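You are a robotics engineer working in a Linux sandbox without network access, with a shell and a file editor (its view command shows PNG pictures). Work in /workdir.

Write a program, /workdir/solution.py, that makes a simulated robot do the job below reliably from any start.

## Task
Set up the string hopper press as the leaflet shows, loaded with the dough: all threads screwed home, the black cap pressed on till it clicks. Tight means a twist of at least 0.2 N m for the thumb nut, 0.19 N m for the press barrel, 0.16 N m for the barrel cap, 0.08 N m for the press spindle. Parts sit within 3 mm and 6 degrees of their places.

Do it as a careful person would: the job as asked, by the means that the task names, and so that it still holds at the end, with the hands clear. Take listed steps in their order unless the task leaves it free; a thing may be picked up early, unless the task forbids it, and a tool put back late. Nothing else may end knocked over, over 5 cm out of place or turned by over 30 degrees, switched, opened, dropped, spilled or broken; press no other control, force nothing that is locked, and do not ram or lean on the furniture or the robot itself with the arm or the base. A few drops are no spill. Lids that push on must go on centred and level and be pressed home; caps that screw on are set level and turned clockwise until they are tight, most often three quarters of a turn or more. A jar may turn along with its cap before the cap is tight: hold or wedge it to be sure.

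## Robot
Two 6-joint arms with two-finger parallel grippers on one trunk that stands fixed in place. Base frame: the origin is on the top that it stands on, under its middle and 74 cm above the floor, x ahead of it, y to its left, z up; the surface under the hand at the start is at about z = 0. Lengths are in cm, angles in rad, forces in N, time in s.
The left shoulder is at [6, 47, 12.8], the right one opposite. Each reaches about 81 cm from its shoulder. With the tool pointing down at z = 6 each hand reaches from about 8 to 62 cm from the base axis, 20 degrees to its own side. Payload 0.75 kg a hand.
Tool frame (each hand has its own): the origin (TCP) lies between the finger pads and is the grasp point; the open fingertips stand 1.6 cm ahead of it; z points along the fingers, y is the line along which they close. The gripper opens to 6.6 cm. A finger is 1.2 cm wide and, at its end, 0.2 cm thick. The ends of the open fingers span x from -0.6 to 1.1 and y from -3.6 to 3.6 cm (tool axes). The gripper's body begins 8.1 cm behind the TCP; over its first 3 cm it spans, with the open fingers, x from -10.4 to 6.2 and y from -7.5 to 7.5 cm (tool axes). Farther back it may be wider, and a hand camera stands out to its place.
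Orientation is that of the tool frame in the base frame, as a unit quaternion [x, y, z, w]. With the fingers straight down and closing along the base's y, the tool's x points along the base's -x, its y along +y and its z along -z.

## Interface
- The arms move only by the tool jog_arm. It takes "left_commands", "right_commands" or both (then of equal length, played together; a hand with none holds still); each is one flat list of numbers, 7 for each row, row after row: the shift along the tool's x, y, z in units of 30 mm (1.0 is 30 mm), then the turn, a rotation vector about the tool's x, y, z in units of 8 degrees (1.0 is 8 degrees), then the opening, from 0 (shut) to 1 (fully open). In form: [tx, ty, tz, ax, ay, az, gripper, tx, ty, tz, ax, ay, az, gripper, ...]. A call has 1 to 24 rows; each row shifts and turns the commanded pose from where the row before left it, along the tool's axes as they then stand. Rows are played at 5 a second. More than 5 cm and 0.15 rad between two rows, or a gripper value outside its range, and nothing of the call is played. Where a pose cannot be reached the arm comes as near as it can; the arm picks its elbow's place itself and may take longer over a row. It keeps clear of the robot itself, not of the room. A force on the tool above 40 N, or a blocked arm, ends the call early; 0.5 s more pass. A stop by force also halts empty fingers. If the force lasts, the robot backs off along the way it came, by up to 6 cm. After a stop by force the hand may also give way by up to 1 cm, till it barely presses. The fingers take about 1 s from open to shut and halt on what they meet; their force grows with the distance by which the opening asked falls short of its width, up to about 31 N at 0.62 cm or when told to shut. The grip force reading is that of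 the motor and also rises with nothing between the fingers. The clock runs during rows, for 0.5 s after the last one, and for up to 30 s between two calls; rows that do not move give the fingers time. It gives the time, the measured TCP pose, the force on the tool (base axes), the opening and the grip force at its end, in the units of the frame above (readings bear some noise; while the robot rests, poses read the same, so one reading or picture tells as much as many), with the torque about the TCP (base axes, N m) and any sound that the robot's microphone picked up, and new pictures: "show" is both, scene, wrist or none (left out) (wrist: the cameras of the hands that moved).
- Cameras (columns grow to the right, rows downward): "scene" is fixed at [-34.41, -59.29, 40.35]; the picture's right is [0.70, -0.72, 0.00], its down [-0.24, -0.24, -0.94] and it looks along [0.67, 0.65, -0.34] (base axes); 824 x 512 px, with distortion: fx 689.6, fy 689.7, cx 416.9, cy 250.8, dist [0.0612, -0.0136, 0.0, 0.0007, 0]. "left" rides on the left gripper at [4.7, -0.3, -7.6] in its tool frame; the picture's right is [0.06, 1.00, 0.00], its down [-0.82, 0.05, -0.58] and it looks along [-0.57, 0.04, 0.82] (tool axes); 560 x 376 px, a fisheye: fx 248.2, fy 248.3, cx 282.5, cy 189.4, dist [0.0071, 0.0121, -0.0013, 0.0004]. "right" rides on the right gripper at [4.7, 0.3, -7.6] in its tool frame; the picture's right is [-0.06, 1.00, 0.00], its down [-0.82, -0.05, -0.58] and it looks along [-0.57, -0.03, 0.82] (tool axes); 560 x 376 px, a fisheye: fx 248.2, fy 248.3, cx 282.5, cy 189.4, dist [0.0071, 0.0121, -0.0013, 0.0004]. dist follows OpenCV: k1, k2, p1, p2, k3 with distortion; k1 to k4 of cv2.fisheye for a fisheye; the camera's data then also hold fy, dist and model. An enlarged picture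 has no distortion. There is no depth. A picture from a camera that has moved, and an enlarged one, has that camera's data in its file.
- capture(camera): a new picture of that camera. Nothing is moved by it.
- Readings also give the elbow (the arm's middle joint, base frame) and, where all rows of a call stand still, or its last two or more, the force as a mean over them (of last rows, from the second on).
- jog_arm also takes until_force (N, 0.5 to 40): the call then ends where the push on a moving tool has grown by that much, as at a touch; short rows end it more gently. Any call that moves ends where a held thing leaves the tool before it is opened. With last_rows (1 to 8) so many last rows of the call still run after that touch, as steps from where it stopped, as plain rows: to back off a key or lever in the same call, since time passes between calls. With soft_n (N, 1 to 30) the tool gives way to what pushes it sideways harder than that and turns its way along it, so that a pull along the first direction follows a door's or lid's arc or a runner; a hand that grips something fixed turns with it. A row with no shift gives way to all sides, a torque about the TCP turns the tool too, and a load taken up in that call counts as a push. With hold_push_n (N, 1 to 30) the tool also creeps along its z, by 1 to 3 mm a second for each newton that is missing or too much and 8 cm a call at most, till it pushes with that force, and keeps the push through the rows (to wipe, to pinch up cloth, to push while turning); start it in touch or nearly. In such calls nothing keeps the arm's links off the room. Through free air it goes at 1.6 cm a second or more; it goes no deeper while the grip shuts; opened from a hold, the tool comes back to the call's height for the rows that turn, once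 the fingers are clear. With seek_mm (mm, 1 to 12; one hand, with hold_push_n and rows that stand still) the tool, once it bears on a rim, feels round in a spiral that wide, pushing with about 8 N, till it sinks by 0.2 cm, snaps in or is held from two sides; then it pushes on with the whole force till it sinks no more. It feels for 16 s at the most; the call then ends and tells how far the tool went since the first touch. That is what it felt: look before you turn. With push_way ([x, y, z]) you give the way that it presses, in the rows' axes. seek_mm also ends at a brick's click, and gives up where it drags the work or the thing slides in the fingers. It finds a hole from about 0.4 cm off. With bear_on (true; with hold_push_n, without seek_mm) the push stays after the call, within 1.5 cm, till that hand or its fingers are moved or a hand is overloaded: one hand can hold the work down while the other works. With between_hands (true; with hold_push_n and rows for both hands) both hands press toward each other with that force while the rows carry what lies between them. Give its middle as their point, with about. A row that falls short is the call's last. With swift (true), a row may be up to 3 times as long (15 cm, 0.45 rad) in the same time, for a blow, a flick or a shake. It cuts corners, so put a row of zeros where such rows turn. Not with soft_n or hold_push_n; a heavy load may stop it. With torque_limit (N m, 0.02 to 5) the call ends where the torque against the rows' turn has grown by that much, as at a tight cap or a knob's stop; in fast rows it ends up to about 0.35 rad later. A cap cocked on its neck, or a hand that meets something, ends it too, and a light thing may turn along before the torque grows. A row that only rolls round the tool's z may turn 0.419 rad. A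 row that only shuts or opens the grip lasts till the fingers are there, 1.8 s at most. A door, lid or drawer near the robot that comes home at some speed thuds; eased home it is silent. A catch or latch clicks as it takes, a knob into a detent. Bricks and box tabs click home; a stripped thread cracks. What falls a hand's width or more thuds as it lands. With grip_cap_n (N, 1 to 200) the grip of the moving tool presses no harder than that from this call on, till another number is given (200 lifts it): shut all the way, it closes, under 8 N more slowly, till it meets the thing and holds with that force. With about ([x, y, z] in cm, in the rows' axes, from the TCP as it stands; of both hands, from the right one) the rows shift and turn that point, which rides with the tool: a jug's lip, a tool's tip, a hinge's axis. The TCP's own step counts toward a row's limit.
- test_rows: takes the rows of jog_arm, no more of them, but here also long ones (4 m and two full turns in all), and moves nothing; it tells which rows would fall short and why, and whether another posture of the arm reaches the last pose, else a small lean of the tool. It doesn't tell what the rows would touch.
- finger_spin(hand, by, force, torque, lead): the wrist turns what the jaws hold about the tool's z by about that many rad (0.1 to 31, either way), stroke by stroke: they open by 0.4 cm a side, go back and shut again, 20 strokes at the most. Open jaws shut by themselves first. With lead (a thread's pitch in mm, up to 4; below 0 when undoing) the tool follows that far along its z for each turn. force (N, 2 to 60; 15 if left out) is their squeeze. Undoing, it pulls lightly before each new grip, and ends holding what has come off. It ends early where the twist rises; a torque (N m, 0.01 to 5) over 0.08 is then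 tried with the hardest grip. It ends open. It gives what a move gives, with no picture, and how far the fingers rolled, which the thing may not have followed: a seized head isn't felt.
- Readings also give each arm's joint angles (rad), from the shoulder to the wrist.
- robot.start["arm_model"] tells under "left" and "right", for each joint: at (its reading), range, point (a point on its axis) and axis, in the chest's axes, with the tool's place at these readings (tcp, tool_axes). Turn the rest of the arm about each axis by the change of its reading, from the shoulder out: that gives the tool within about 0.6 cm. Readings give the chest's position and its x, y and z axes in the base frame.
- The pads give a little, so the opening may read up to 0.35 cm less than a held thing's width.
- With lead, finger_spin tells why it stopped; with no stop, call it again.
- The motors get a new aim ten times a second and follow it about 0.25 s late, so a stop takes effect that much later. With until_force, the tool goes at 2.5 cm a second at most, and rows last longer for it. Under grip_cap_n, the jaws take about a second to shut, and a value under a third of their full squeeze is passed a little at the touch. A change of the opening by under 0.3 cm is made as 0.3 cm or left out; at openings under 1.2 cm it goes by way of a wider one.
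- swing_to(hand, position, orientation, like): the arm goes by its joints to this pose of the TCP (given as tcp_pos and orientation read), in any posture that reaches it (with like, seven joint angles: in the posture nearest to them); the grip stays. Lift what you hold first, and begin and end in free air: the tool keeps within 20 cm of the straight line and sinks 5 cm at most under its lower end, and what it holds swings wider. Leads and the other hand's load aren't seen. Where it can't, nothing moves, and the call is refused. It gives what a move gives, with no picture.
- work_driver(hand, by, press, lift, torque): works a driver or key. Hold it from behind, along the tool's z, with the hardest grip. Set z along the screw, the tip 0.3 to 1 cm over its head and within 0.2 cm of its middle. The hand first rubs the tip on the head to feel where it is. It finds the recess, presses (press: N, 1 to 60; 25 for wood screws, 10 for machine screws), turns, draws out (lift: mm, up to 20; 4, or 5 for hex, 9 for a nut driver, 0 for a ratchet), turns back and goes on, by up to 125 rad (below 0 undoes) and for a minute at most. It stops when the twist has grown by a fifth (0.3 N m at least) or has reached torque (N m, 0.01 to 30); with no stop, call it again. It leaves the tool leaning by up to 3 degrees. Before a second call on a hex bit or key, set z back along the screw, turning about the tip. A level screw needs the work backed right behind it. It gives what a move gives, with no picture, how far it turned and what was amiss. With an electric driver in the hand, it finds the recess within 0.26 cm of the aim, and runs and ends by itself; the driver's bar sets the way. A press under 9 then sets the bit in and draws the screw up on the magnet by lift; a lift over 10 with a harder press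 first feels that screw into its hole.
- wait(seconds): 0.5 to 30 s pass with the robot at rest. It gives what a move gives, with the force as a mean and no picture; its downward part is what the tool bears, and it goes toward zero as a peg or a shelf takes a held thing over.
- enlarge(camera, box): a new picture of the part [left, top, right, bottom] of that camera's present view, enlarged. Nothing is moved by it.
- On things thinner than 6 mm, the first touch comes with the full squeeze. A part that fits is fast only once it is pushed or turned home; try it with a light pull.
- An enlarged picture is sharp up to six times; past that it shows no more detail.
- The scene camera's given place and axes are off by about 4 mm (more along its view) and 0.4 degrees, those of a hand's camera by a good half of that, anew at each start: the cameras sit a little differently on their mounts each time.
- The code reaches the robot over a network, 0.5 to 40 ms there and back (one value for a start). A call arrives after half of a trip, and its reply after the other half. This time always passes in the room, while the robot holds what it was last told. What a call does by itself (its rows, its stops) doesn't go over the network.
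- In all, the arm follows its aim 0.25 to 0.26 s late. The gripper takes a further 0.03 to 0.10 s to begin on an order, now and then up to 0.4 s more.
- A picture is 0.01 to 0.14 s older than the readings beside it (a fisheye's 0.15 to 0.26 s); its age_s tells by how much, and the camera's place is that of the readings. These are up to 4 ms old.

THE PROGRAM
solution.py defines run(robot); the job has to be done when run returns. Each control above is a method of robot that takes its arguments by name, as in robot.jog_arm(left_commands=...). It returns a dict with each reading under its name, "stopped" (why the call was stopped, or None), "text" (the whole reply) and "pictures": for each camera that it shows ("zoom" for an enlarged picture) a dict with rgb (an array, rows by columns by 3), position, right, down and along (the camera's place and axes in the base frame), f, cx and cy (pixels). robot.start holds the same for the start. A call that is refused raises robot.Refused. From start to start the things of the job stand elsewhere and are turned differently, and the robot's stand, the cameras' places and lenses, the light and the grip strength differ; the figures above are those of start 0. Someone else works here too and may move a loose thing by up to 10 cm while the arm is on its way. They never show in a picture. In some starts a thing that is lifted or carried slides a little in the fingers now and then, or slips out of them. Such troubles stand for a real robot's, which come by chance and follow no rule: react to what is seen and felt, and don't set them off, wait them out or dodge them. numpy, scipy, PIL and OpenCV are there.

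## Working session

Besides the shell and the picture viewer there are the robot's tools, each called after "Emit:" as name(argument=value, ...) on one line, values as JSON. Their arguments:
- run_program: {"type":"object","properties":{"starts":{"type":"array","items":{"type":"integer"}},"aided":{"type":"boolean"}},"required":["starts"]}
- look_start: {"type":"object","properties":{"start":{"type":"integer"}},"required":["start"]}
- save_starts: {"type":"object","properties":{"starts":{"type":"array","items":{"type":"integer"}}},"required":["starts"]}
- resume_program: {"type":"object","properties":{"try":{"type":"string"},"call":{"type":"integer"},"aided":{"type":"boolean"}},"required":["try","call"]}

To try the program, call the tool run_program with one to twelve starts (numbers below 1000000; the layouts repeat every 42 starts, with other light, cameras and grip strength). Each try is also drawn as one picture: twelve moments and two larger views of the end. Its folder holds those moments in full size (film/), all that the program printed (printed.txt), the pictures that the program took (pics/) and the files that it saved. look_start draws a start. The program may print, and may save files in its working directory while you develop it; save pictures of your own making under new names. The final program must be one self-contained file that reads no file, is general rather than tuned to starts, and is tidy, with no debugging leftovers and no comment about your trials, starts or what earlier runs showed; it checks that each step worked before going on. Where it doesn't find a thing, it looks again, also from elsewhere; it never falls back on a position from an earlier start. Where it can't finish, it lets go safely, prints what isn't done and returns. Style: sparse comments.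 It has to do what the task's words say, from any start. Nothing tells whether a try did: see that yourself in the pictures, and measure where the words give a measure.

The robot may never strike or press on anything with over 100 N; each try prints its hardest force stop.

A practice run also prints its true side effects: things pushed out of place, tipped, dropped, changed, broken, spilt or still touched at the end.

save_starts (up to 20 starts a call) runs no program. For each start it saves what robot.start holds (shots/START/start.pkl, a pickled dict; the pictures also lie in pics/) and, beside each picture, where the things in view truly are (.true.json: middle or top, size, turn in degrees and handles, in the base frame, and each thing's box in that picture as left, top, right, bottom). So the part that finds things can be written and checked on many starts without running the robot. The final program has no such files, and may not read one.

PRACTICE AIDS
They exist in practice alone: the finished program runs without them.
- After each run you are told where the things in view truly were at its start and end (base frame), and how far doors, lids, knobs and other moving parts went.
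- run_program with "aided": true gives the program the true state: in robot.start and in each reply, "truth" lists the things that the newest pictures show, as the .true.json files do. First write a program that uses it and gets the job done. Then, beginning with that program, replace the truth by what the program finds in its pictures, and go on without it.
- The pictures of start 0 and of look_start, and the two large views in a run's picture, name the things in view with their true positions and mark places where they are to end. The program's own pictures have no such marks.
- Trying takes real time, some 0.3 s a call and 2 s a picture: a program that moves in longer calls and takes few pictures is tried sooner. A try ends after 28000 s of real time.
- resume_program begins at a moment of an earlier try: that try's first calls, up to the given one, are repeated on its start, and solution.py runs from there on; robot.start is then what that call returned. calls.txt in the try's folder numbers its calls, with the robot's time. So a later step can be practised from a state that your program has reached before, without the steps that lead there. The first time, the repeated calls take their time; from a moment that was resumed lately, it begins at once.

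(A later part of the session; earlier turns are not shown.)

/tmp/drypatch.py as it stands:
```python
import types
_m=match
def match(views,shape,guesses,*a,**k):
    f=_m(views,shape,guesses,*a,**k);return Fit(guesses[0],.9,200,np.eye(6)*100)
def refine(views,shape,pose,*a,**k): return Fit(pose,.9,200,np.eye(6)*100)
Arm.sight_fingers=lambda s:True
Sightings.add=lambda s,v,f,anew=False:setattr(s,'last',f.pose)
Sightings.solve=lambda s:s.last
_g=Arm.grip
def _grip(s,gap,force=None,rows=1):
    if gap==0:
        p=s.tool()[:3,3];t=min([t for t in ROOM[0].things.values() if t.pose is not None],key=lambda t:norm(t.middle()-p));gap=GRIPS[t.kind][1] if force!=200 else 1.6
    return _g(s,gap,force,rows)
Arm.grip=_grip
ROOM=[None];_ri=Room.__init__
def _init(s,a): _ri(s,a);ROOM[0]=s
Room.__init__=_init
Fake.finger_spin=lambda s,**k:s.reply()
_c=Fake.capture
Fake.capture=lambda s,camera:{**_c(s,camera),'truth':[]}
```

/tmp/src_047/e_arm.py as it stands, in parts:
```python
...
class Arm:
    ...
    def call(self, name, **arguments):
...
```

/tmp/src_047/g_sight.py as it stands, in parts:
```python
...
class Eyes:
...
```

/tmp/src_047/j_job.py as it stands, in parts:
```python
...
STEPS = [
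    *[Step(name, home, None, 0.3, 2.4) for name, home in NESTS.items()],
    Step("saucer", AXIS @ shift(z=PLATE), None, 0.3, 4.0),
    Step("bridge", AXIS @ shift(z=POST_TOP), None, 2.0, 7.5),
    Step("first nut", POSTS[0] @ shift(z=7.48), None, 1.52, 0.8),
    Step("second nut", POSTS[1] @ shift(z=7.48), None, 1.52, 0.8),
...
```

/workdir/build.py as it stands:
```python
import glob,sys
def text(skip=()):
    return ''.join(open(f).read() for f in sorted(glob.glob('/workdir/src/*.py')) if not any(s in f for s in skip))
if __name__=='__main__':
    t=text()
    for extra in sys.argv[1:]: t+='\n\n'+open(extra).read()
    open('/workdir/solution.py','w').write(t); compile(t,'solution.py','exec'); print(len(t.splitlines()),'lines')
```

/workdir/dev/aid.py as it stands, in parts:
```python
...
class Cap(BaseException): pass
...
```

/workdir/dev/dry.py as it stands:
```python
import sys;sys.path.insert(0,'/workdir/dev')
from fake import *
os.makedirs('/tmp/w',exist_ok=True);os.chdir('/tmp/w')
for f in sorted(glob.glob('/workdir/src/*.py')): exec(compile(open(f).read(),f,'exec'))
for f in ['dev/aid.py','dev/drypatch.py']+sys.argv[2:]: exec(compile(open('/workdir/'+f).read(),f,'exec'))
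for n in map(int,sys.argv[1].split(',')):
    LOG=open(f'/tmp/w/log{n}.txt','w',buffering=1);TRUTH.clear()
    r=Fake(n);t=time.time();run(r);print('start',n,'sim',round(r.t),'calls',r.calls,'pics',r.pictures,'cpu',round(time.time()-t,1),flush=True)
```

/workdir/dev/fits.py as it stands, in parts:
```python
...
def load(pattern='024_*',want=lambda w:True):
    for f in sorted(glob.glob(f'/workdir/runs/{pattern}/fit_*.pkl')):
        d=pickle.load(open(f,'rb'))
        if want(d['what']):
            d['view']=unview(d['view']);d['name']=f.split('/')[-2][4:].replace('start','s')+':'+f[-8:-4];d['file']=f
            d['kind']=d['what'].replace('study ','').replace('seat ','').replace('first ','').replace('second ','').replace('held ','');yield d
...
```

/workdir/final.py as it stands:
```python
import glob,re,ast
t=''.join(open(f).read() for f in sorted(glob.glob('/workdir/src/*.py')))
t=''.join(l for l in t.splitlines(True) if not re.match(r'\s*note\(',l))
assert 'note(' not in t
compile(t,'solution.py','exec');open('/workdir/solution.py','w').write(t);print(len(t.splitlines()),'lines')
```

```bash
cd /workdir; cat > dev/cfg2.py <<'E'
CAP=750;SKIP=[s.name for s in STEPS[:[s.name for s in STEPS].index('barrel')]]
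_st=Eyes.station
def _st2(s,arm,*a,**k):
    if arm.load and arm.load.name=='barrel': arm.call('capture',camera='scene');print('barrel carried to the press');raise Cap()
    return _st(s,arm,*a,**k)
Eyes.station=_st2
_nt=note
def note(what,arm,*a):
    if what=='relay': print('relay',a[2],a[0].round())
    _nt(what,arm,*a)
E
timeout 60 python dev/dry.py 5 dev/cfg2.py; python build.py dev/aid.py dev/cfg2.py
```

```text
relay barrel [48. -8.  3.]
barrel carried to the press
crash
start 5 sim 356 calls 228 pics 32 cpu 3.2
2869 lines
```

Emit:
run_program(starts=[461,5,12,18,430,457], aided=true)

```text
start 461: the program ran to its end; ended at 320 s after 225 calls; force stops 0; side effects: hp barrel is still touched; picture: runs/047_start461/film.png
truly, at the start (base frame, cm): press base middle [33.6, -2.7, 4.5], turned -82.0 degrees; steel saucer middle [33.3, 38.3, 1.9], turned 179.0 degrees; press bridge middle [46.2, 31.4, 2.6], turned -90.0 degrees; steel disc middle [19.9, -23.2, 1.3], turned -24.0 degrees; star disc middle [19.6, 35.7, 1.1], turned 110.0 degrees; ribbon disc middle [20.2, 26.4, 1.3], turned -171.0 degrees; noodle disc middle [21.4, 15.2, 1.5], turned -163.0 degrees; dough roll middle [30.3, -34.7, 3.3], turned 95.0 degrees; press piston middle [22.2, -37.1, 2.3], turned -47.0 degrees; hand wheel middle [35.1, -22.2, 1.7], turned 59.0 degrees; thumb nut middle [36.4, 26.4, 1.8], turned 173.0 degrees; thumb nut middle [45.3, 16.7, 1.8], turned 107.0 degrees; press barrel middle [47.8, -25.1, 3.5], turned -5.0 degrees; barrel cap middle [37.3, -44.0, 2.6], turned -88.0 degrees; press spindle middle [45.1, -32.4, 2.2], turned 172.0 degrees; wheel cap middle [37.9, -34.2, 1.7], turned 151.0 degrees
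truly, at the end (base frame, cm): press base middle [18.6, -0.7, 4.5], turned -133.0 degrees; steel saucer middle [33.3, 38.3, 1.9], turned 179.0 degrees; press bridge middle [46.2, 31.4, 2.6], turned -90.0 degrees; steel disc middle [19.9, -23.2, 1.3], turned -24.0 degrees; star disc middle [19.6, 35.7, 1.1], turned 110.0 degrees; ribbon disc middle [20.2, 26.4, 1.3], turned -171.0 degrees; noodle disc middle [21.4, 15.2, 1.5], turned -163.0 degrees; dough roll middle [30.3, -34.7, 3.3], turned 95.0 degrees; press piston middle [22.2, -37.1, 2.3], turned -47.0 degrees; hand wheel middle [35.1, -22.2, 1.7], turned 59.0 degrees; thumb nut middle [36.4, 26.4, 1.8], turned 173.0 degrees; thumb nut middle [45.3, 16.7, 1.8], turned 107.0 degrees; press barrel middle [20.3, -2.6, 18.3], turned -40.0 degrees; barrel cap middle [37.3, -44.0, 2.6], turned -88.0 degrees; press spindle middle [44.9, -33.2, 2.2], turned -117.0 degrees; wheel cap middle [37.9, -34.2, 1.7], turned 151.0 degrees
barrel carried to the press
crash

start 5: the program ran to its end; ended at 325 s after 217 calls; force stops 0; side effects: hp barrel is still touched; picture: runs/047_start5/film.png
truly, at the start (base frame, cm): press base middle [37.8, -3.7, 4.5], turned 4.0 degrees; steel saucer middle [34.6, 37.9, 1.9], turned 68.0 degrees; press bridge middle [46.0, 27.5, 2.6], turned -90.0 degrees; steel disc middle [39.3, -32.1, 1.5], turned 77.0 degrees; star disc middle [15.3, 26.8, 0.6], turned -180.0 degrees; ribbon disc middle [14.9, 36.5, 0.6], turned -42.0 degrees; noodle disc middle [7.0, 14.2, 0.6], turned -110.0 degrees; dough roll middle [46.8, -19.7, 3.3], turned -54.0 degrees; press piston middle [24.3, -44.6, 2.3], turned -166.0 degrees; hand wheel middle [35.3, -22.4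, 1.7], turned 151.0 degrees; thumb nut middle [24.7, 39.0, 1.0], turned -87.0 degrees; thumb nut middle [31.0, 17.1, 1.8], turned 165.0 degrees; press barrel middle [50.2, -34.7, 3.3], turned 148.0 degrees; barrel cap middle [33.7, -43.7, 2.6], turned -64.0 degrees; press spindle middle [25.5, -37.9, 2.2], turned 73.0 degrees; wheel cap middle [19.4, -30.8, 1.2], turned -35.0 degrees
truly, at the end (base frame, cm): press base middle [20.4, -4.8, 4.5], turned 20.0 degrees; steel saucer middle [34.6, 37.9, 1.9], turned 68.0 degrees; press bridge middle [46.0, 27.5, 2.6], turned -90.0 degrees; steel disc middle [39.3, -32.1, 1.5], turned 77.0 degrees; star disc middle [15.3, 26.8, 0.6], turned -180.0 degrees; ribbon disc middle [14.9, 36.5, 0.6], turned -42.0 degrees; noodle disc middle [7.0, 14.2, 0.6], turned -110.0 degrees; dough roll middle [46.8, -19.7, 3.3], turned -54.0 degrees; press piston middle [24.3, -44.6, 2.3], turned -167.0 degrees; hand wheel middle [35.3, -22.4, 1.7], turned 151.0 degrees; thumb nut middle [24.7, 39.0, 1.0], turned -87.0 degrees; thumb nut middle [31.0, 17.1, 1.8], turned 165.0 degrees; press barrel middle [22.7, -4.1, 23.5], turned -2.0 degrees; barrel cap middle [33.7, -43.7, 2.6], turned -64.0 degrees; press spindle middle [25.5, -37.9, 2.2], turned 73.0 degrees; wheel cap middle [19.4, -30.8, 1.2], turned -35.0 degrees
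barrel carried to the press
crash

start 12: the program ran to its end; ended at 753 s after 677 calls; force stops 4, the hardest at 40 N; side effects: none; picture: runs/047_start12/film.png
truly, at the start (base frame, cm): press base middle [35.5, 6.8, 4.5], turned -90.0 degrees; steel saucer middle [31.5, 41.4, 1.9], turned -171.0 degrees; press bridge middle [41.0, 37.5, 2.6], turned -90.0 degrees; steel disc middle [20.9, -9.8, 1.5], turned 33.0 degrees; star disc middle [-0.4, 22.9, 0.6], turned -155.0 degrees; ribbon disc middle [18.7, 44.1, 1.5], turned -49.0 degrees; noodle disc middle [9.3, 27.8, 0.6], turned 135.0 degrees; dough roll middle [20.5, -24.3, 3.3], turned -21.0 degrees; press piston middle [44.6, -31.6, 2.3], turned -27.0 degrees; hand wheel middle [30.2, -16.5, 1.7], turned -90.0 degrees; thumb nut middle [29.6, 32.5, 1.8], turned 128.0 degrees; thumb nut middle [40.8, 22.2, 1.8], turned -32.0 degrees; press barrel middle [41.0, -16.7, 3.6], turned 96.0 degrees; barrel cap middle [28.2, -36.3, 2.3], turned 129.0 degrees; press spindle middle [31.0, -26.8, 2.2], turned -179.0 degrees; wheel cap middle [10.6, -9.6, 1.0], turned 112.0 degrees
truly, at the end (base frame, cm): press base middle [22.5, 4.7, 4.5], turned -82.0 degrees; steel saucer middle [22.1, 41.9, 1.9], turned -167.0 degrees; press bridge middle [41.0, 37.5, 2.6], turned -90.0 degrees; steel disc middle [20.9, -9.8, 1.5], turned 33.0 degrees; star disc middle [15.4, 10.5, 2.8], turned -142.0 degrees; ribbon disc middle [16.4, 3.9, 2.8], turned 98.0 degrees; noodle disc middle [17.2, -2.7, 2.8], turned 158.0 degrees; dough roll middle [20.5, -24.3, 3.3], turned -21.0 degrees; press piston middle [44.6, -31.6, 2.3], turned -27.0 degrees; hand wheel middle [30.2, -16.5, 1.7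], turned -90.0 degrees; thumb nut middle [29.6, 32.5, 1.8], turned 128.0 degrees; thumb nut middle [40.8, 22.2, 1.8], turned -32.0 degrees; press barrel middle [40.1, 2.3, 4.3], turned 97.0 degrees; barrel cap middle [28.2, -36.3, 2.3], turned 129.0 degrees; press spindle middle [31.0, -27.6, 2.2], turned -108.0 degrees; wheel cap middle [10.6, -9.6, 1.0], turned 112.0 degrees
Trying again, since the left arm was stopped: stopped in row 2 (left hand): the force on the tool passed its limit at 40 N (the readings are from after the stop); the commanded pose is now the measured one.
Trying again, since the left arm was stopped: stopped in row 7 (left hand): the arm was blocked; the commanded pose is now the measured one.
Trying again, since the left arm was stopped: stopped in row 6 (left hand): the force on the tool passed its limit at 40 N (the readings are from after the stop); the commanded pose is now the measured one.
Trying again, since the left arm was stopped: stopped in row 6 (left hand): the force on the tool passed its limit at 40 N (the readings are from after the stop); the commanded pose is now the measured one.
Trying again, since the left arm was stopped: stopped in row 7 (left hand): the force on the tool passed its limit at 40 N (the readings are from after the stop); the commanded pose is now the measured one.
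Trying again, since the star disc has come off the press.
Trying again, since the ribbon disc has come off the press.
Trying again, since the noodle disc has come off the press.
Trying again, since the base is not where it was.
Trying again, since the saucer is not where it was.
crash

start 18: the program ran to its end; ended at 345 s after 226 calls; force stops 0; side effects: hp barrel is still touched; picture: runs/047_start18/film.png
truly, at the start (base frame, cm): press base middle [34.3, 5.6, 4.5], turned -95.0 degrees; steel saucer middle [28.6, 40.5, 1.9], turned 16.0 degrees; press bridge middle [41.0, 37.5, 2.6], turned -90.0 degrees; steel disc middle [14.6, -20.2, 1.2], turned 178.0 degrees; star disc middle [17.1, 19.0, 1.1], turned -60.0 degrees; ribbon disc middle [14.2, 30.7, 1.1], turned -140.0 degrees; noodle disc middle [2.0, 30.7, 0.6], turned -3.0 degrees; dough roll middle [11.4, -32.6, 1.6], turned 93.0 degrees; press piston middle [29.2, -31.6, 2.3], turned -174.0 degrees; hand wheel middle [28.9, -19.3, 1.7], turned 1.0 degrees; thumb nut middle [25.7, 29.0, 1.8], turned -175.0 degrees; thumb nut middle [31.0, 23.3, 1.8], turned -17.0 degrees; press barrel middle [43.3, -21.9, 3.3], turned 83.0 degrees; barrel cap middle [22.1, -30.8, 2.6], turned 108.0 degrees; press spindle middle [37.4, -33.4, 2.2], turned 51.0 degrees; wheel cap middle [26.7, -9.9, 1.7], turned -143.0 degrees
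truly, at the end (base frame, cm): press base middle [25.7, 5.8, 4.5], turned -74.0 degrees; steel saucer middle [28.6, 40.5, 1.9], turned 16.0 degrees; press bridge middle [41.0, 37.5, 2.6], turned -90.0 degrees; steel disc middle [14.6, -20.2, 1.2], turned 178.0 degrees; star disc middle [17.1, 19.0, 1.1], turned -60.0 degrees; ribbon disc middle [14.2, 30.7, 1.1], turned -140.0 degrees; noodle disc middle [2.0, 30.7, 0.6], turned -3.0 degrees; dough roll middle [11.4, -32.6, 1.6], turned 93.0 degrees; press piston middle [29.2, -31.6, 2.3], turned -174.0 degrees; hand wheel middle [28.9, -19.3, 1.7], turned 1.0 degrees; thumb nut middle [25.7, 29.0, 1.8], turned -175.0 degrees; thumb nut middle [31.0, 23.3, 1.8], turned -17.0 degrees; press barrel middle [27.6, 6.2, 19.2], turned -20.0 degrees; barrel cap middle [22.1, -30.8, 2.6], turned 108.0 degrees; wheel cap middle [26.7, -9.9, 1.7], turned -143.0 degrees; bridge board middle [30.5, 34.0, 1.0], turned -90.0 degrees
barrel carried to the press
crash

start 430: the program ran to its end; ended at 499 s after 337 calls; force stops 0; side effects: hp barrel is still touched; picture: runs/047_start430/film.png
truly, at the start (base frame, cm): press base middle [34.8, -3.9, 4.5], turned -90.0 degrees; steel saucer middle [32.1, 34.6, 1.9], turned 103.0 degrees; press bridge middle [46.0, 27.5, 2.6], turned -90.0 degrees; steel disc middle [19.9, -21.5, 1.2], turned 67.0 degrees; star disc middle [25.5, 24.4, 1.5], turned 95.0 degrees; ribbon disc middle [10.9, 14.5, 0.6], turned 172.0 degrees; noodle disc middle [10.7, 32.0, 0.6], turned -84.0 degrees; dough roll middle [24.6, -28.9, 3.3], turned -171.0 degrees; press piston middle [41.4, -35.2, 2.3], turned -24.0 degrees; hand wheel middle [20.3, -39.0, 1.7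], turned -56.0 degrees; thumb nut middle [34.8, 21.1, 1.8], turned -94.0 degrees; thumb nut middle [44.0, 14.0, 1.8], turned 175.0 degrees; press barrel middle [45.3, -20.5, 3.6], turned 38.0 degrees; barrel cap middle [51.1, -33.6, 2.4], turned 39.0 degrees; press spindle middle [44.8, -45.2, 2.1], turned -70.0 degrees; wheel cap middle [30.6, -44.9, 1.7], turned -150.0 degrees
truly, at the end (base frame, cm): press base middle [15.2, -3.5, 4.5], turned -99.0 degrees; steel saucer middle [32.1, 34.6, 1.9], turned 103.0 degrees; press bridge middle [46.0, 27.5, 2.6], turned -90.0 degrees; steel disc middle [19.9, -21.5, 1.2], turned 67.0 degrees; star disc middle [25.5, 24.4, 1.5], turned 95.0 degrees; ribbon disc middle [10.9, 14.5, 0.6], turned 172.0 degrees; noodle disc middle [10.7, 32.0, 0.6], turned -84.0 degrees; dough roll middle [24.6, -28.9, 3.3], turned -171.0 degrees; press piston middle [41.4, -35.2, 2.3], turned -24.0 degrees; hand wheel middle [20.3, -39.0, 1.7], turned -56.0 degrees; thumb nut middle [34.8, 21.1, 1.8], turned -94.0 degrees; thumb nut middle [44.0, 14.0, 1.8], turned 175.0 degrees; press barrel middle [17.1, -7.3, 20.8], turned -32.0 degrees; barrel cap middle [51.1, -33.6, 2.4], turned 39.0 degrees; press spindle middle [44.8, -45.1, 2.1], turned -59.0 degrees; wheel cap middle [30.6, -44.9, 1.7], turned -150.0 degrees
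barrel carried to the press
crash

start 457: the program ran to its end; ended at 344 s after 243 calls; force stops 0; side effects: hp barrel is still touched; picture: runs/047_start457/film.png
truly, at the start (base frame, cm): press base middle [35.5, -3.5, 4.5], turned -91.0 degrees; steel saucer middle [34.5, 32.0, 1.9], turned -90.0 degrees; press bridge middle [46.0, 27.5, 2.6], turned -90.0 degrees; steel disc middle [20.2, -18.2, 1.4], turned 49.0 degrees; star disc middle [23.8, 26.4, 1.5], turned -174.0 degrees; ribbon disc middle [4.9, 30.2, 0.6], turned -82.0 degrees; noodle disc middle [28.7, 14.5, 1.5], turned 78.0 degrees; press piston middle [20.5, -46.1, 2.0], turned 55.0 degrees; hand wheel middle [33.7, -24.7, 1.7], turned 88.0 degrees; thumb nut middle [34.9, 23.3, 1.8], turned 56.0 degrees; thumb nut middle [48.8, 10.7, 1.8], turned 136.0 degrees; press barrel middle [45.0, -20.2, 3.6], turned -98.0 degrees; barrel cap middle [51.8, -42.5, 2.3], turned 139.0 degrees; press spindle middle [35.4, -45.0, 2.1], turned -99.0 degrees; wheel cap middle [33.3, -34.2, 1.7], turned -130.0 degrees; barrel board middle [35.5, -31.5, 1.7], turned -90.0 degrees
truly, at the end (base frame, cm): press base middle [20.0, -3.2, 4.5], turned -108.0 degrees; steel saucer middle [34.5, 32.0, 1.9], turned -90.0 degrees; press bridge middle [46.0, 27.5, 2.6], turned -90.0 degrees; steel disc middle [20.2, -18.2, 1.4], turned 49.0 degrees; star disc middle [23.8, 26.4, 1.5], turned -174.0 degrees; ribbon disc middle [4.9, 30.2, 0.6], turned -82.0 degrees; noodle disc middle [28.7, 14.5, 1.5], turned 78.0 degrees; dough roll middle [16.1, -27.2, 1.6], turned 85.0 degrees; press piston middle [20.5, -46.1, 2.0], turned 55.0 degrees; hand wheel middle [33.7, -24.7,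 1.7], turned 88.0 degrees; thumb nut middle [34.9, 23.3, 1.8], turned 56.0 degrees; thumb nut middle [48.8, 10.7, 1.8], turned 136.0 degrees; press barrel middle [18.7, -3.9, 23.0], turned 143.0 degrees; barrel cap middle [51.8, -42.5, 2.3], turned 139.0 degrees; press spindle middle [35.4, -45.0, 2.1], turned -99.0 degrees; wheel cap middle [33.3, -34.2, 1.7], turned -130.0 degrees
barrel carried to the press
crash
```

```bash
cd /workdir; python final.py; cmp solution.py /tmp/solution_047.py && echo restored
```

```text
2710 lines
restored
```

```bash
cd /workdir; ls runs/047_start12; tail -n 70 runs/047_start12/log.txt | cut -c1-220; diff /tmp/solution_045.py /tmp/solution_047.py; cmp solution.py /tmp/solution_047.py && echo same
```

```text
calls.pkl
calls.txt
film
film.png
fit_0199.jpg
fit_0199.pkl
fit_0236.jpg
fit_0236.pkl
fit_0241.jpg
fit_0241.pkl
fit_0259.jpg
fit_0259.pkl
fit_0259b.jpg
fit_0290.jpg
fit_0290.pkl
fit_0299.jpg
fit_0299.pkl
fit_0328.jpg
fit_0328.pkl
fit_0337.jpg
fit_0337.pkl
fit_0337b.jpg
fit_0344.jpg
fit_0345.jpg
fit_0345.pkl
fit_0345b.jpg
fit_0354.jpg
fit_0354.pkl
fit_0354b.jpg
fit_0362.jpg
fit_0362.pkl
fit_0362b.jpg
fit_0375.jpg
fit_0375.pkl
fit_0382.jpg
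fit_0382.pkl
fit_0382b.jpg
fit_0386.jpg
fit_0386.pkl
fit_0386b.jpg
fit_0390.jpg
fit_0390.pkl
fit_0390b.jpg
fit_0399.jpg
fit_0399.pkl
fit_0473.jpg
fit_0473.pkl
fit_0481.jpg
fit_0481.pkl
fit_0481b.jpg
fit_0499.jpg
fit_0500.jpg
fit_0500.pkl
fit_0500b.jpg
fit_0514.jpg
fit_0514.pkl
fit_0514b.jpg
fit_0525.jpg
fit_0525.pkl
fit_0525b.jpg
fit_0534.jpg
fit_0534.pkl
fit_0540.jpg
fit_0540.pkl
fit_0540b.jpg
fit_0544.jpg
fit_0544.pkl
fit_0544b.jpg
fit_0548.jpg
fit_0548.pkl
fit_0548b.jpg
fit_0550.jpg
fit_0550.pkl
fit_0550b.jpg
fit_0558.jpg
fit_0558.pkl
fit_0585.jpg
fit_0585.pkl
fit_0592.jpg
fit_0592.pkl
fit_0592b.jpg
fit_0598.jpg
fit_0599.jpg
fit_0599.pkl
fit_0599b.jpg
fit_0612.jpg
fit_0612.pkl
fit_0612b.jpg
fit_0620.jpg
fit_0620.pkl
fit_0620b.jpg
fit_0628.jpg
fit_0628.pkl
fit_0633.jpg
fit_0633.pkl
fit_0641.jpg
fit_0641.pkl
fit_0641b.jpg
fit_0662.jpg
fit_0662.pkl
fit_0667.jpg
fit_0667.pkl
fit_0675.jpg
fit_0675.pkl
log.txt
looks_0152.pkl
looks_0228.pkl
pics
printed.txt
solution.py
state_barrel.pkl
state_base.pkl
state_noodle_disc.pkl
state_ribbon_disc.pkl
state_saucer.pkl
  644 #612 held noodle disc l 0.76 n557 [-0. -0. -0.] [-0.   0.2  0.3] 
  645 #613 hover l off [-0.02 -0.03 -0.03] [-0.   0.2  0.2] gap 3.87 sq 0.0 F [-1.  0. -3.]
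  647 #614 dip l off [-0.07 -0.02  0.15] [ 0.1  0.3 -0.2] gap 3.87 sq 0.0 F [-0.  2.  7.] 0.4
  651 #619 station l 0.72 n468 [ 0.03 -0.14  0.18] [-0.6  0.  -0.1] ERR [-0.19  0.07 -0.04] tilt 0/0 dyaw 1
  651 #620 mate l 0.64 n391 [ 0.06 -0.02 -0.04] [0.1 0.  0.1] 
  651 #620 seat noodle disc l 0.69 n559 [-0.09 -0.03 -0.03] [ 0.  -0.4 -0.6] ERR [-0.19 -0.09 -0.11] tilt 0/0 dyaw 0
  651 #620 verify l [0.49 0.09 0.09 0.14] [ 0.02 -0.1  -0.03]
  651 #620 verify l [0.49 0.09 0.09 0.14] [ 0.02 -0.1  -0.03]
  651 #620 verify l [0.49 0.09 0.09 0.14] [ 0.02 -0.1  -0.03]
  651 #620 ===== saucer
  651 #620 SAVED saucer tests 152 cpu 95 rss 424
  665 #628 study saucer l 0.67 n1196 [ 0.15 -0.04  0.  ] [ 0.1  0.3 -0. ] ERR [-0.5  -0.09  0.2 ] tilt 0/0
  676 #633 saucer l 0.72 n390 [-0.03  0.01 -0.02] [-0.1 -0.1 -0. ] ERR [-0.53 -0.08  0.18] tilt 0/0
  680 #636 settled l off [ 0.07 -0.03 -0.02] [-0.1  0.2 -0.1] gap 1.38 sq 0.0 F [-1.  0. -1.]
  681 #637 rested l off [ 0.07 -0.03 -0.02] [-0.1  0.2 -0.1] gap 1.38 sq 0.0 F [ 1. -0. -1.]
  682 #638 grip l off [ 0.08 -0.03 -0.02] [-0.1  0.2 -0.1] gap 0.13 sq 0.0 F [-2.  0. -0.]
  684 #641 held saucer l 0.66 n182 [-0.06 -0.18 -0.01] [-2.3  0.4 -5.8] 
  684 #641 held saucer l 0.72 n182 [-0.04 -0.23 -0.05] [-2.3  0.6 -5.4] 
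  684 #642 station l 0.00 n0 [0.   0.   0.07] [ 0.2 -0.2  0. ] ERR [-0.16  0.03  0.  ] tilt 0/0 dyaw 1
  685 #643 TROUBLE the base is not where it was 
  694 #648 base l 0.51 n524 [11.88 11.99 -0.19] [-0.   0.1 42.8] ERR [-0.27  0.03 -0.19] tilt 0/0 dyaw 1
  701 #651 base l 0.52 n573 [11.96 12.04 -0.  ] [ 0.2 -0.4 42.6] ERR [-0.22  0.06 -0.  ] tilt 0/0 dyaw 1
  708 #654 base l 0.53 n607 [12.06 11.99 -0.09] [-0.  -0.1 42.7] ERR [-0.1   0.03 -0.09] tilt 0/0 dyaw 1
  723 #662 study saucer l 0.61 n1284 [ 0.06 -0.04 -0.79] [-1.2 -2.2 -5.5] ERR [-0.47 -0.05  0.23] tilt 0/0
  734 #667 saucer l 0.02 n380 [-0.4   0.62 -0.01] [ 0. -0.  1.] ERR [ 8.63 -0.23  0.22] tilt 0/0
  734 #667 TROUBLE the saucer is not where it was 
  745 #675 study saucer l 0.03 n842 [-0.37  1.08  0.38] [-0.  -0.   0.4] ERR [8.65 0.23 0.61] tilt 0/0
  753 #677 Traceback (most recent call last):
  File "solution.py", line 2832, in run
    job.persist(job.advance,14)
    ~~~~~~~~~~~^^^^^^^^^^^^^^^^
  File "solution.py", line 2710, in persist
    return action()
  File "solution.py", line 2692, in advance
    self.shuffle(thing, step)
    ~~~~~~~~~~~~^^^^^^^^^^^^^
  File "solution.py", line 2559, in shuffle
    self.finder.locate(thing)
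    ~~~~~~~~~~~~~~~~~~^^^^^^^
  File "solution.py", line 1826, in locate
    if not any(self.study(thing, guessed) for guessed in thing.leads):
           ~~~^^^^^^^^^^^^^^^^^^^^^^^^^^^^^^^^^^^^^^^^^^^^^^^^^^^^^^^
  File "solution.py", line 1826, in <genexpr>
    if not any(self.study(thing, guessed) for guessed in thing.leads):
                                                         ^^^^^^^^^^^
  File "solution.py", line 1788, in leads
    self.scan(last[:2] + offset, height, looks)
    ~~~~~~~~~^^^^^^^^^^^^^^^^^^^^^^^^^^^^^^^^^^
  File "solution.py", line 1707, in scan
    for _ in self.rolled(arm, q, np.array([2.1, 0, -2.1]) * np.sign(arm.q[5])) if arm else []:
             ^^^^^^^^^^^^^^^^^^^^^^^^^^^^^^^^^^^^^^^^^^^^^^^^^^^^^^^^^^^^^^^^^^^^^^^^^^^^^^^^
  File "solution.py", line 1665, in rolled
    room.travel(arm, joints)
    ~~~~~~~~~~~^^^^^^^^^^^^^
  File "solution.py", line 1195, in travel
    return arm.follow(path, min(speed, 1.5) if arm.load and arm.q[1] > 0.6 else speed)
           ~~~~~~~~~~^^^^^^^^^^^^^^^^^^^^^^^^^^^^^^^^^^^^^^^^^^^^^^^^^^^^^^^^^^^^^^^^^
  File "solution.py", line 811, in follow
    return self.send(aims + aims[-1:], **options)
           ~~~~~~~~~^^^^^^^^^^^^^^^^^^^^^^^^^^^^^
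  File "solution.py", line 786, in send
    reply = self.call("jog_arm", **{self.hand + "_commands": np.ravel(rows).tolist()}, **options)
  File "solution.py", line 2840, in _rec
    aim=self.aim;r=_send(self,name,**k)
                   ~~~~~^^^^^^^^^^^^^^^
  File "solution.py", line 2767, in _logged
    if NOW['t']-NOW.setdefault('t0',NOW['t'])>CAP: raise Cap()
                                                   ^^^^^^^^^^^
<run_path>.Cap

1024a1025,1026
> # the leaflet tips over at a touch and its place is known only roughly, so its upper part gets a wide berth
> LEAFLET, LEAFLET_BERTH = Block((0, -22.3, 0), (12, 22.3, 29)), Block((-3.2, -25.5, 6), (14, 25.5, 35))
1026c1028
<               (Block((0, -22.3, 0), (12, 22.3, 29)), shift(53.8, 6.4) @ spin(35 * DEG, Y)))
---
>               *[(block, shift(53.8, 6.4) @ spin(35 * DEG, Y)) for block in (LEAFLET, LEAFLET_BERTH)])
1695c1697,1698
<         known = Shape(*[piece for piece in room.fixed() + room.loose() if piece[0] not in (BACK_WALL, PLATE_SOLID.pieces[0][0])],
---
>         unreal = BACK_WALL, LEAFLET_BERTH, PLATE_SOLID.pieces[0][0]
>         known = Shape(*[piece for piece in room.fixed() + room.loose() if piece[0] not in unreal],
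same
```

View /workdir/runs/047_start12/film.png

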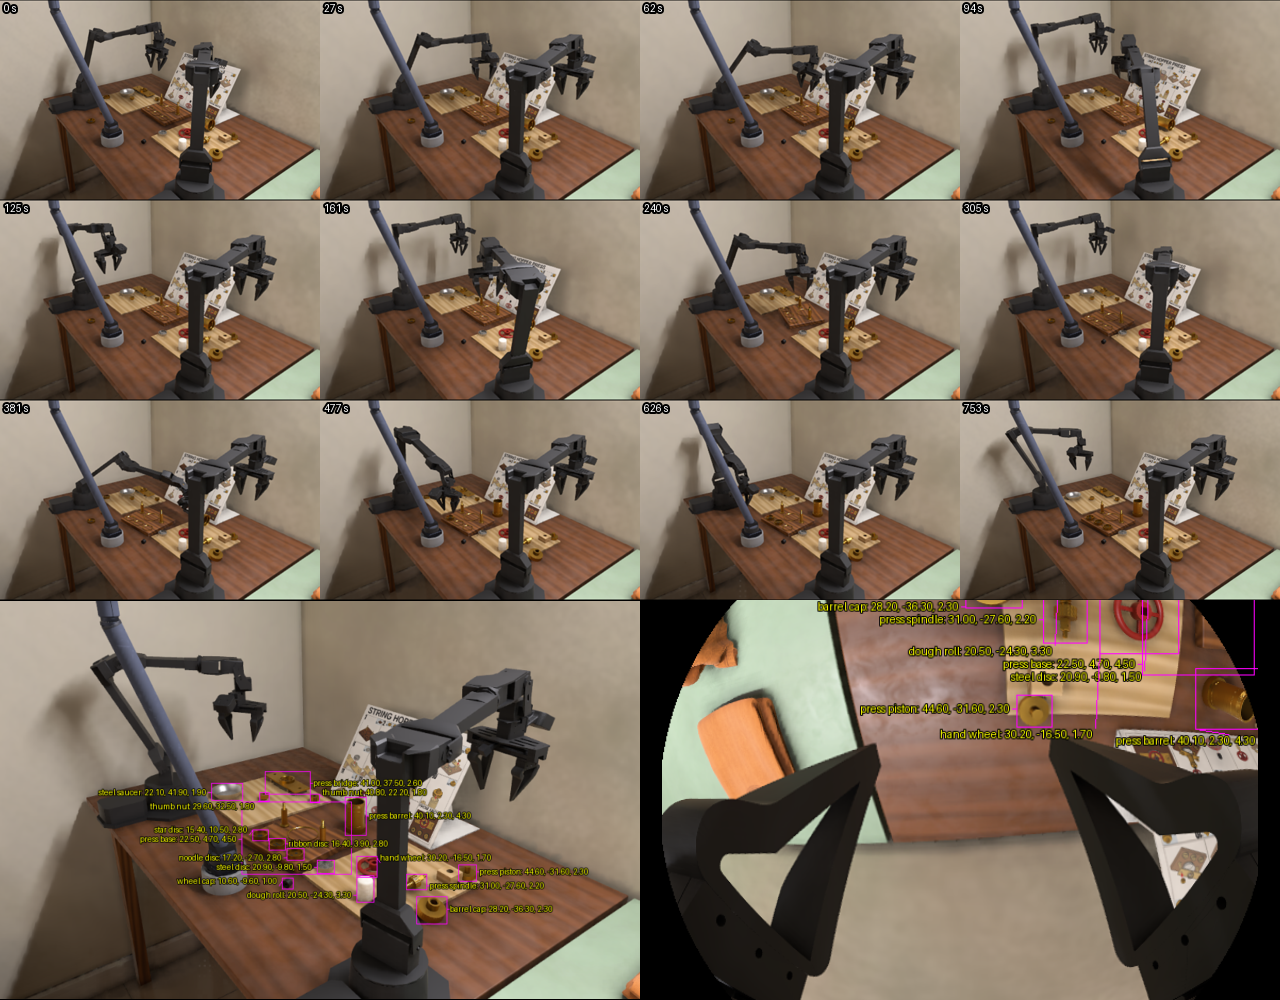

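View /workdir/runs/047_start461/film.png

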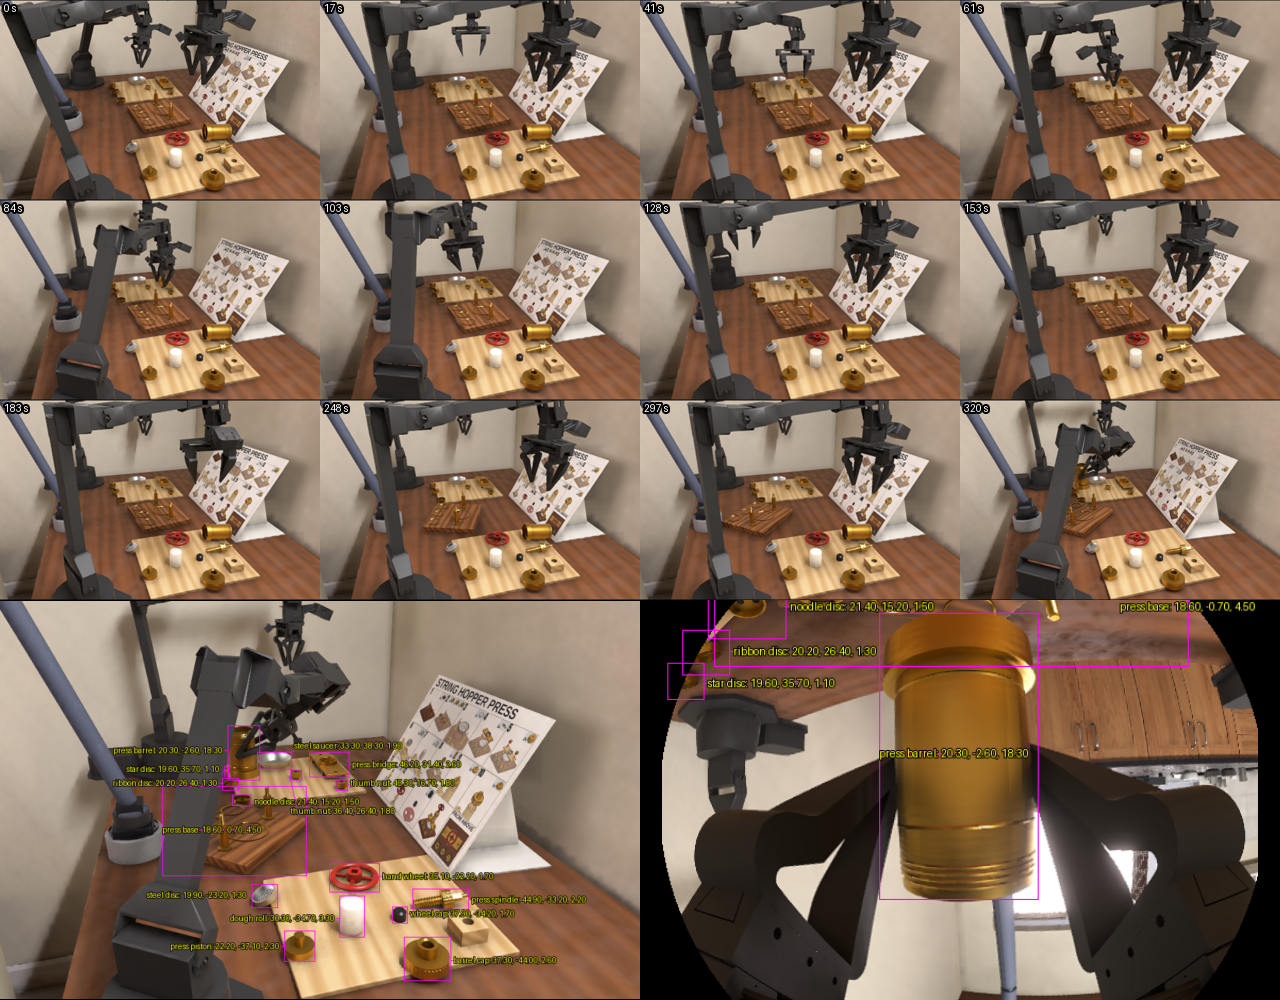

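```bash
cd /workdir; grep -n -i -E "TROUBLE|=====|stop|block|relay|shuffle" runs/047_start12/log.txt | cut -c1-230; echo; sed -n '/#328/,/#481/p' runs/047_start12/log.txt | cut -c1-170 | head -90; echo; grep -n -i -E "stopp|force" runs/047_start12/calls.txt | grep -v until_force | head -10 | cut -c1-250; cat runs/047_start12/printed.txt | tail -5 | cut -c1-300
```

```text
47:  278 #191 ===== barrel
57:  360 #256   !! stopped in row 2 (left hand): the force on the tool passed its limit at 40 N (the readings []
58:  360 #256 TROUBLE the left arm was stopped: stopped in row 2 (left hand): the force on the tool passed its limit at 40 N (the re 
61:  366 #261   !! stopped in row 7 (left hand): the arm was blocked; the commanded pose is now the measured  []
62:  366 #261 TROUBLE the left arm was stopped: stopped in row 7 (left hand): the arm was blocked; the commanded pose is now the mea 
63:  370 #264   !! stopped in row 6 (left hand): the force on the tool passed its limit at 40 N (the readings []
64:  370 #264 TROUBLE the left arm was stopped: stopped in row 6 (left hand): the force on the tool passed its limit at 40 N (the re 
65:  374 #267   !! stopped in row 6 (left hand): the force on the tool passed its limit at 40 N (the readings []
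66:  374 #267 TROUBLE the left arm was stopped: stopped in row 6 (left hand): the force on the tool passed its limit at 40 N (the re 
67:  379 #270   !! stopped in row 7 (left hand): the force on the tool passed its limit at 40 N (the readings []
68:  379 #270 TROUBLE the left arm was stopped: stopped in row 7 (left hand): the force on the tool passed its limit at 40 N (the re 
71:  418 #291 TROUBLE the star disc has come off the press 
94:  478 #362 ===== ribbon disc
97:  490 #377 TROUBLE the ribbon disc has come off the press 
112:  506 #390 ===== ribbon disc
135:  562 #525 ===== noodle disc
138:  579 #535 TROUBLE the noodle disc has come off the press 
153:  596 #548 ===== ribbon disc
161:  596 #550 ===== noodle disc
184:  651 #620 ===== saucer
194:  685 #643 TROUBLE the base is not where it was 
200:  734 #667 TROUBLE the saucer is not where it was 
209:    self.shuffle(thing, step)
211:  File "solution.py", line 2559, in shuffle

  449 #328 star disc l 0.83 n496 [ 0.04 -0.02 -0.02] [-0.   0.1  0.2] ERR [-0.38 -0.15 -0.05] tilt 0/0 dyaw 1
  454 #332 settled l off [-0.03 -0.08  0.07] [-0.1 -0.1  0. ] gap 5.30 sq 0.0 F [-1.  0.  2.]
  455 #333 rested l off [-0.1  -0.05  0.07] [-0.1 -0.1  0.2] gap 5.30 sq 0.0 F [ 0. -1. -0.]
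  456 #334 grip l off [-0.24 -0.03  0.08] [-0.1 -0.1 -0.1] gap 3.90 sq 0.0 F [ 0. -0. -0.]
  459 #337 held star disc l 0.74 n485 [ 0.09  0.   -0.02] [ 0.1 -0.2 -0.2] 
  459 #337 held star disc l 0.74 n485 [ 0.09  0.   -0.02] [ 0.1 -0.1 -0.2] 
  462 #343 station l 0.76 n309 [0.08 0.06 0.13] [ 0.1 -0.   0.2] ERR [-0.11  0.14 -0.01] tilt 0/0 dyaw 1
  462 #344 mate l 0.72 n353 [0.02 0.01 0.03] [-0.1  0.  -0.1] 
  462 #345 held star disc l 0.75 n530 [-0.  0.  0.] [-0.   0.1 -0.1] 
  462 #345 held star disc l 0.75 n530 [-0.  0.  0.] [-0.   0.1 -0.1] 
  470 #354 held star disc l 0.69 n530 [ 0.  0. -0.] [ 0.  0. -0.] 
  470 #354 held star disc l 0.69 n530 [ 0.  0. -0.] [ 0.  0. -0.] 
  471 #355 hover l off [-0.05  0.03 -0.05] [ 0.  -0.4 -0.1] gap 3.90 sq 0.0 F [ 2. -8. -2.]
  473 #356 dip l off [-0.06  0.06  0.09] [ 0.  -0.4 -0.3] gap 3.90 sq 0.0 F [0. 1. 6.] 0.4
  478 #361 station l 0.74 n326 [-0.01 -0.07 -0.01] [-0.3 -0.1 -0.5] ERR [-0.12  0.09 -0.02] tilt 0/0 dyaw 1
  478 #362 mate l 0.79 n277 [ 0.   -0.05  0.05] [0.1 0.  0.2] 
  478 #362 seat star disc l 0.74 n504 [-0.04  0.07  0.02] [-0.3  0.3 -0.2] ERR [-0.32 -0.12 -0.04] tilt 0/0 dyaw 1
  478 #362 verify l [0.41 0.06 0.09 0.05] [-0.08 -0.02  0.02]
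  478 #362 verify l [0.41 0.06 0.09 0.05] [-0.08 -0.02  0.02]
  478 #362 verify l [0.41 0.06 0.09 0.05] [-0.08 -0.02  0.02]
  478 #362 ===== ribbon disc
  478 #362 SAVED ribbon disc tests 26 cpu 86 rss 424
  484 #375 study ribbon disc l 0.84 n340 [0.12 0.01 0.13] [ 0.  -0.1  0.3] ERR [-0.55 -0.16  0.11] tilt 0/0 dyaw 1
  490 #377 TROUBLE the ribbon disc has come off the press 
  490 #377 verify l [201.01   3.79   0.04   8.29] [-39.35   8.22  -1.14]
  496 #381 station l 0.74 n459 [-0.01  0.02 -0.08] [0.1 0.3 0.2] ERR [-0.08  0.09 -0.06] tilt 0/0 dyaw 1
  496 #382 mate l 0.81 n341 [-0.02  0.05  0.05] [-0.1  0.   0.1] 
  496 #382 seat star disc l 0.73 n584 [-0.04  0.07  0.01] [ 0.3 -0.4 -0.3] ERR [-0.37 -0.08 -0.02] tilt 0/0 dyaw 1
  501 #385 station l 0.66 n433 [-0.04 -0.04 -0.02] [ 0.4 -0.1 -0.3] ERR [-0.13  0.09 -0.03] tilt 0/0 dyaw 1
  501 #386 mate l 0.78 n311 [ 0.03 -0.01  0.03] [ 0.1 -0.   0. ] 
  501 #386 seat star disc l 0.70 n493 [-0.04  0.06 -0.04] [-0.7 -0.3 -0.1] ERR [-0.34 -0.12 -0.05] tilt 0/0 dyaw 1
  506 #389 station l 0.75 n367 [ 0.01 -0.03  0.  ] [-0.2 -0.4 -0.2] ERR [-0.12  0.07 -0.  ] tilt 0/0 dyaw 1
  506 #390 mate l 0.80 n361 [-0.04 -0.02  0.06] [-0.1 -0.   0.1] 
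  506 #390 seat star disc l 0.78 n447 [-0.04  0.08 -0.01] [-0.2  0.6 -0.1] ERR [-0.37 -0.12 -0.03] tilt 0/0 dyaw 1
  506 #390 verify l [0.4  0.05 0.11 0.13] [-0.07 -0.03  0.01]
  506 #390 verify l [0.38 0.15 0.18 0.07] [-0.07 -0.03 -0.04]
  506 #390 verify l [0.42 0.03 0.14 0.07] [-0.08 -0.02 -0.01]
  506 #390 verify l [0.42 0.03 0.14 0.07] [-0.08 -0.02 -0.01]
  506 #390 ===== ribbon disc
  506 #390 SAVED ribbon disc tests 36 cpu 88 rss 424
  512 #399 study ribbon disc l 0.85 n334 [-0.01  0.01  0.  ] [ 0.   0.  -0.3] ERR [-0.56 -0.15  0.11] tilt 0/0 dyaw 1
  523 #473 ribbon disc l 0.91 n480 [0.08 0.04 0.02] [-0.  -0.1  0.4] ERR [-0.48 -0.11  0.14] tilt 0/0 dyaw 1
  527 #476 settled l off [0.04 0.05 0.06] [-0.1 -0.5 -0.2] gap 5.30 sq 0.0 F [-1. -1.  2.]
  528 #477 rested l off [0.08 0.12 0.08] [ 0.  -0.6 -0.3] gap 5.30 sq 0.0 F [ 1.  1. -1.]
  529 #478 grip l off [0.08 0.11 0.08] [-0.2 -0.6 -0.3] gap 3.89 sq 0.0 F [ 5. -1. -0.]
  532 #481 held ribbon disc l 0.83 n442 [ 0.01 -0.   -0.01] [-0.4 -0.2  0.7] 

Trying again, since the ribbon disc has come off the press.
Trying again, since the noodle disc has come off the press.
Trying again, since the base is not where it was.
Trying again, since the saucer is not where it was.
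crash
```

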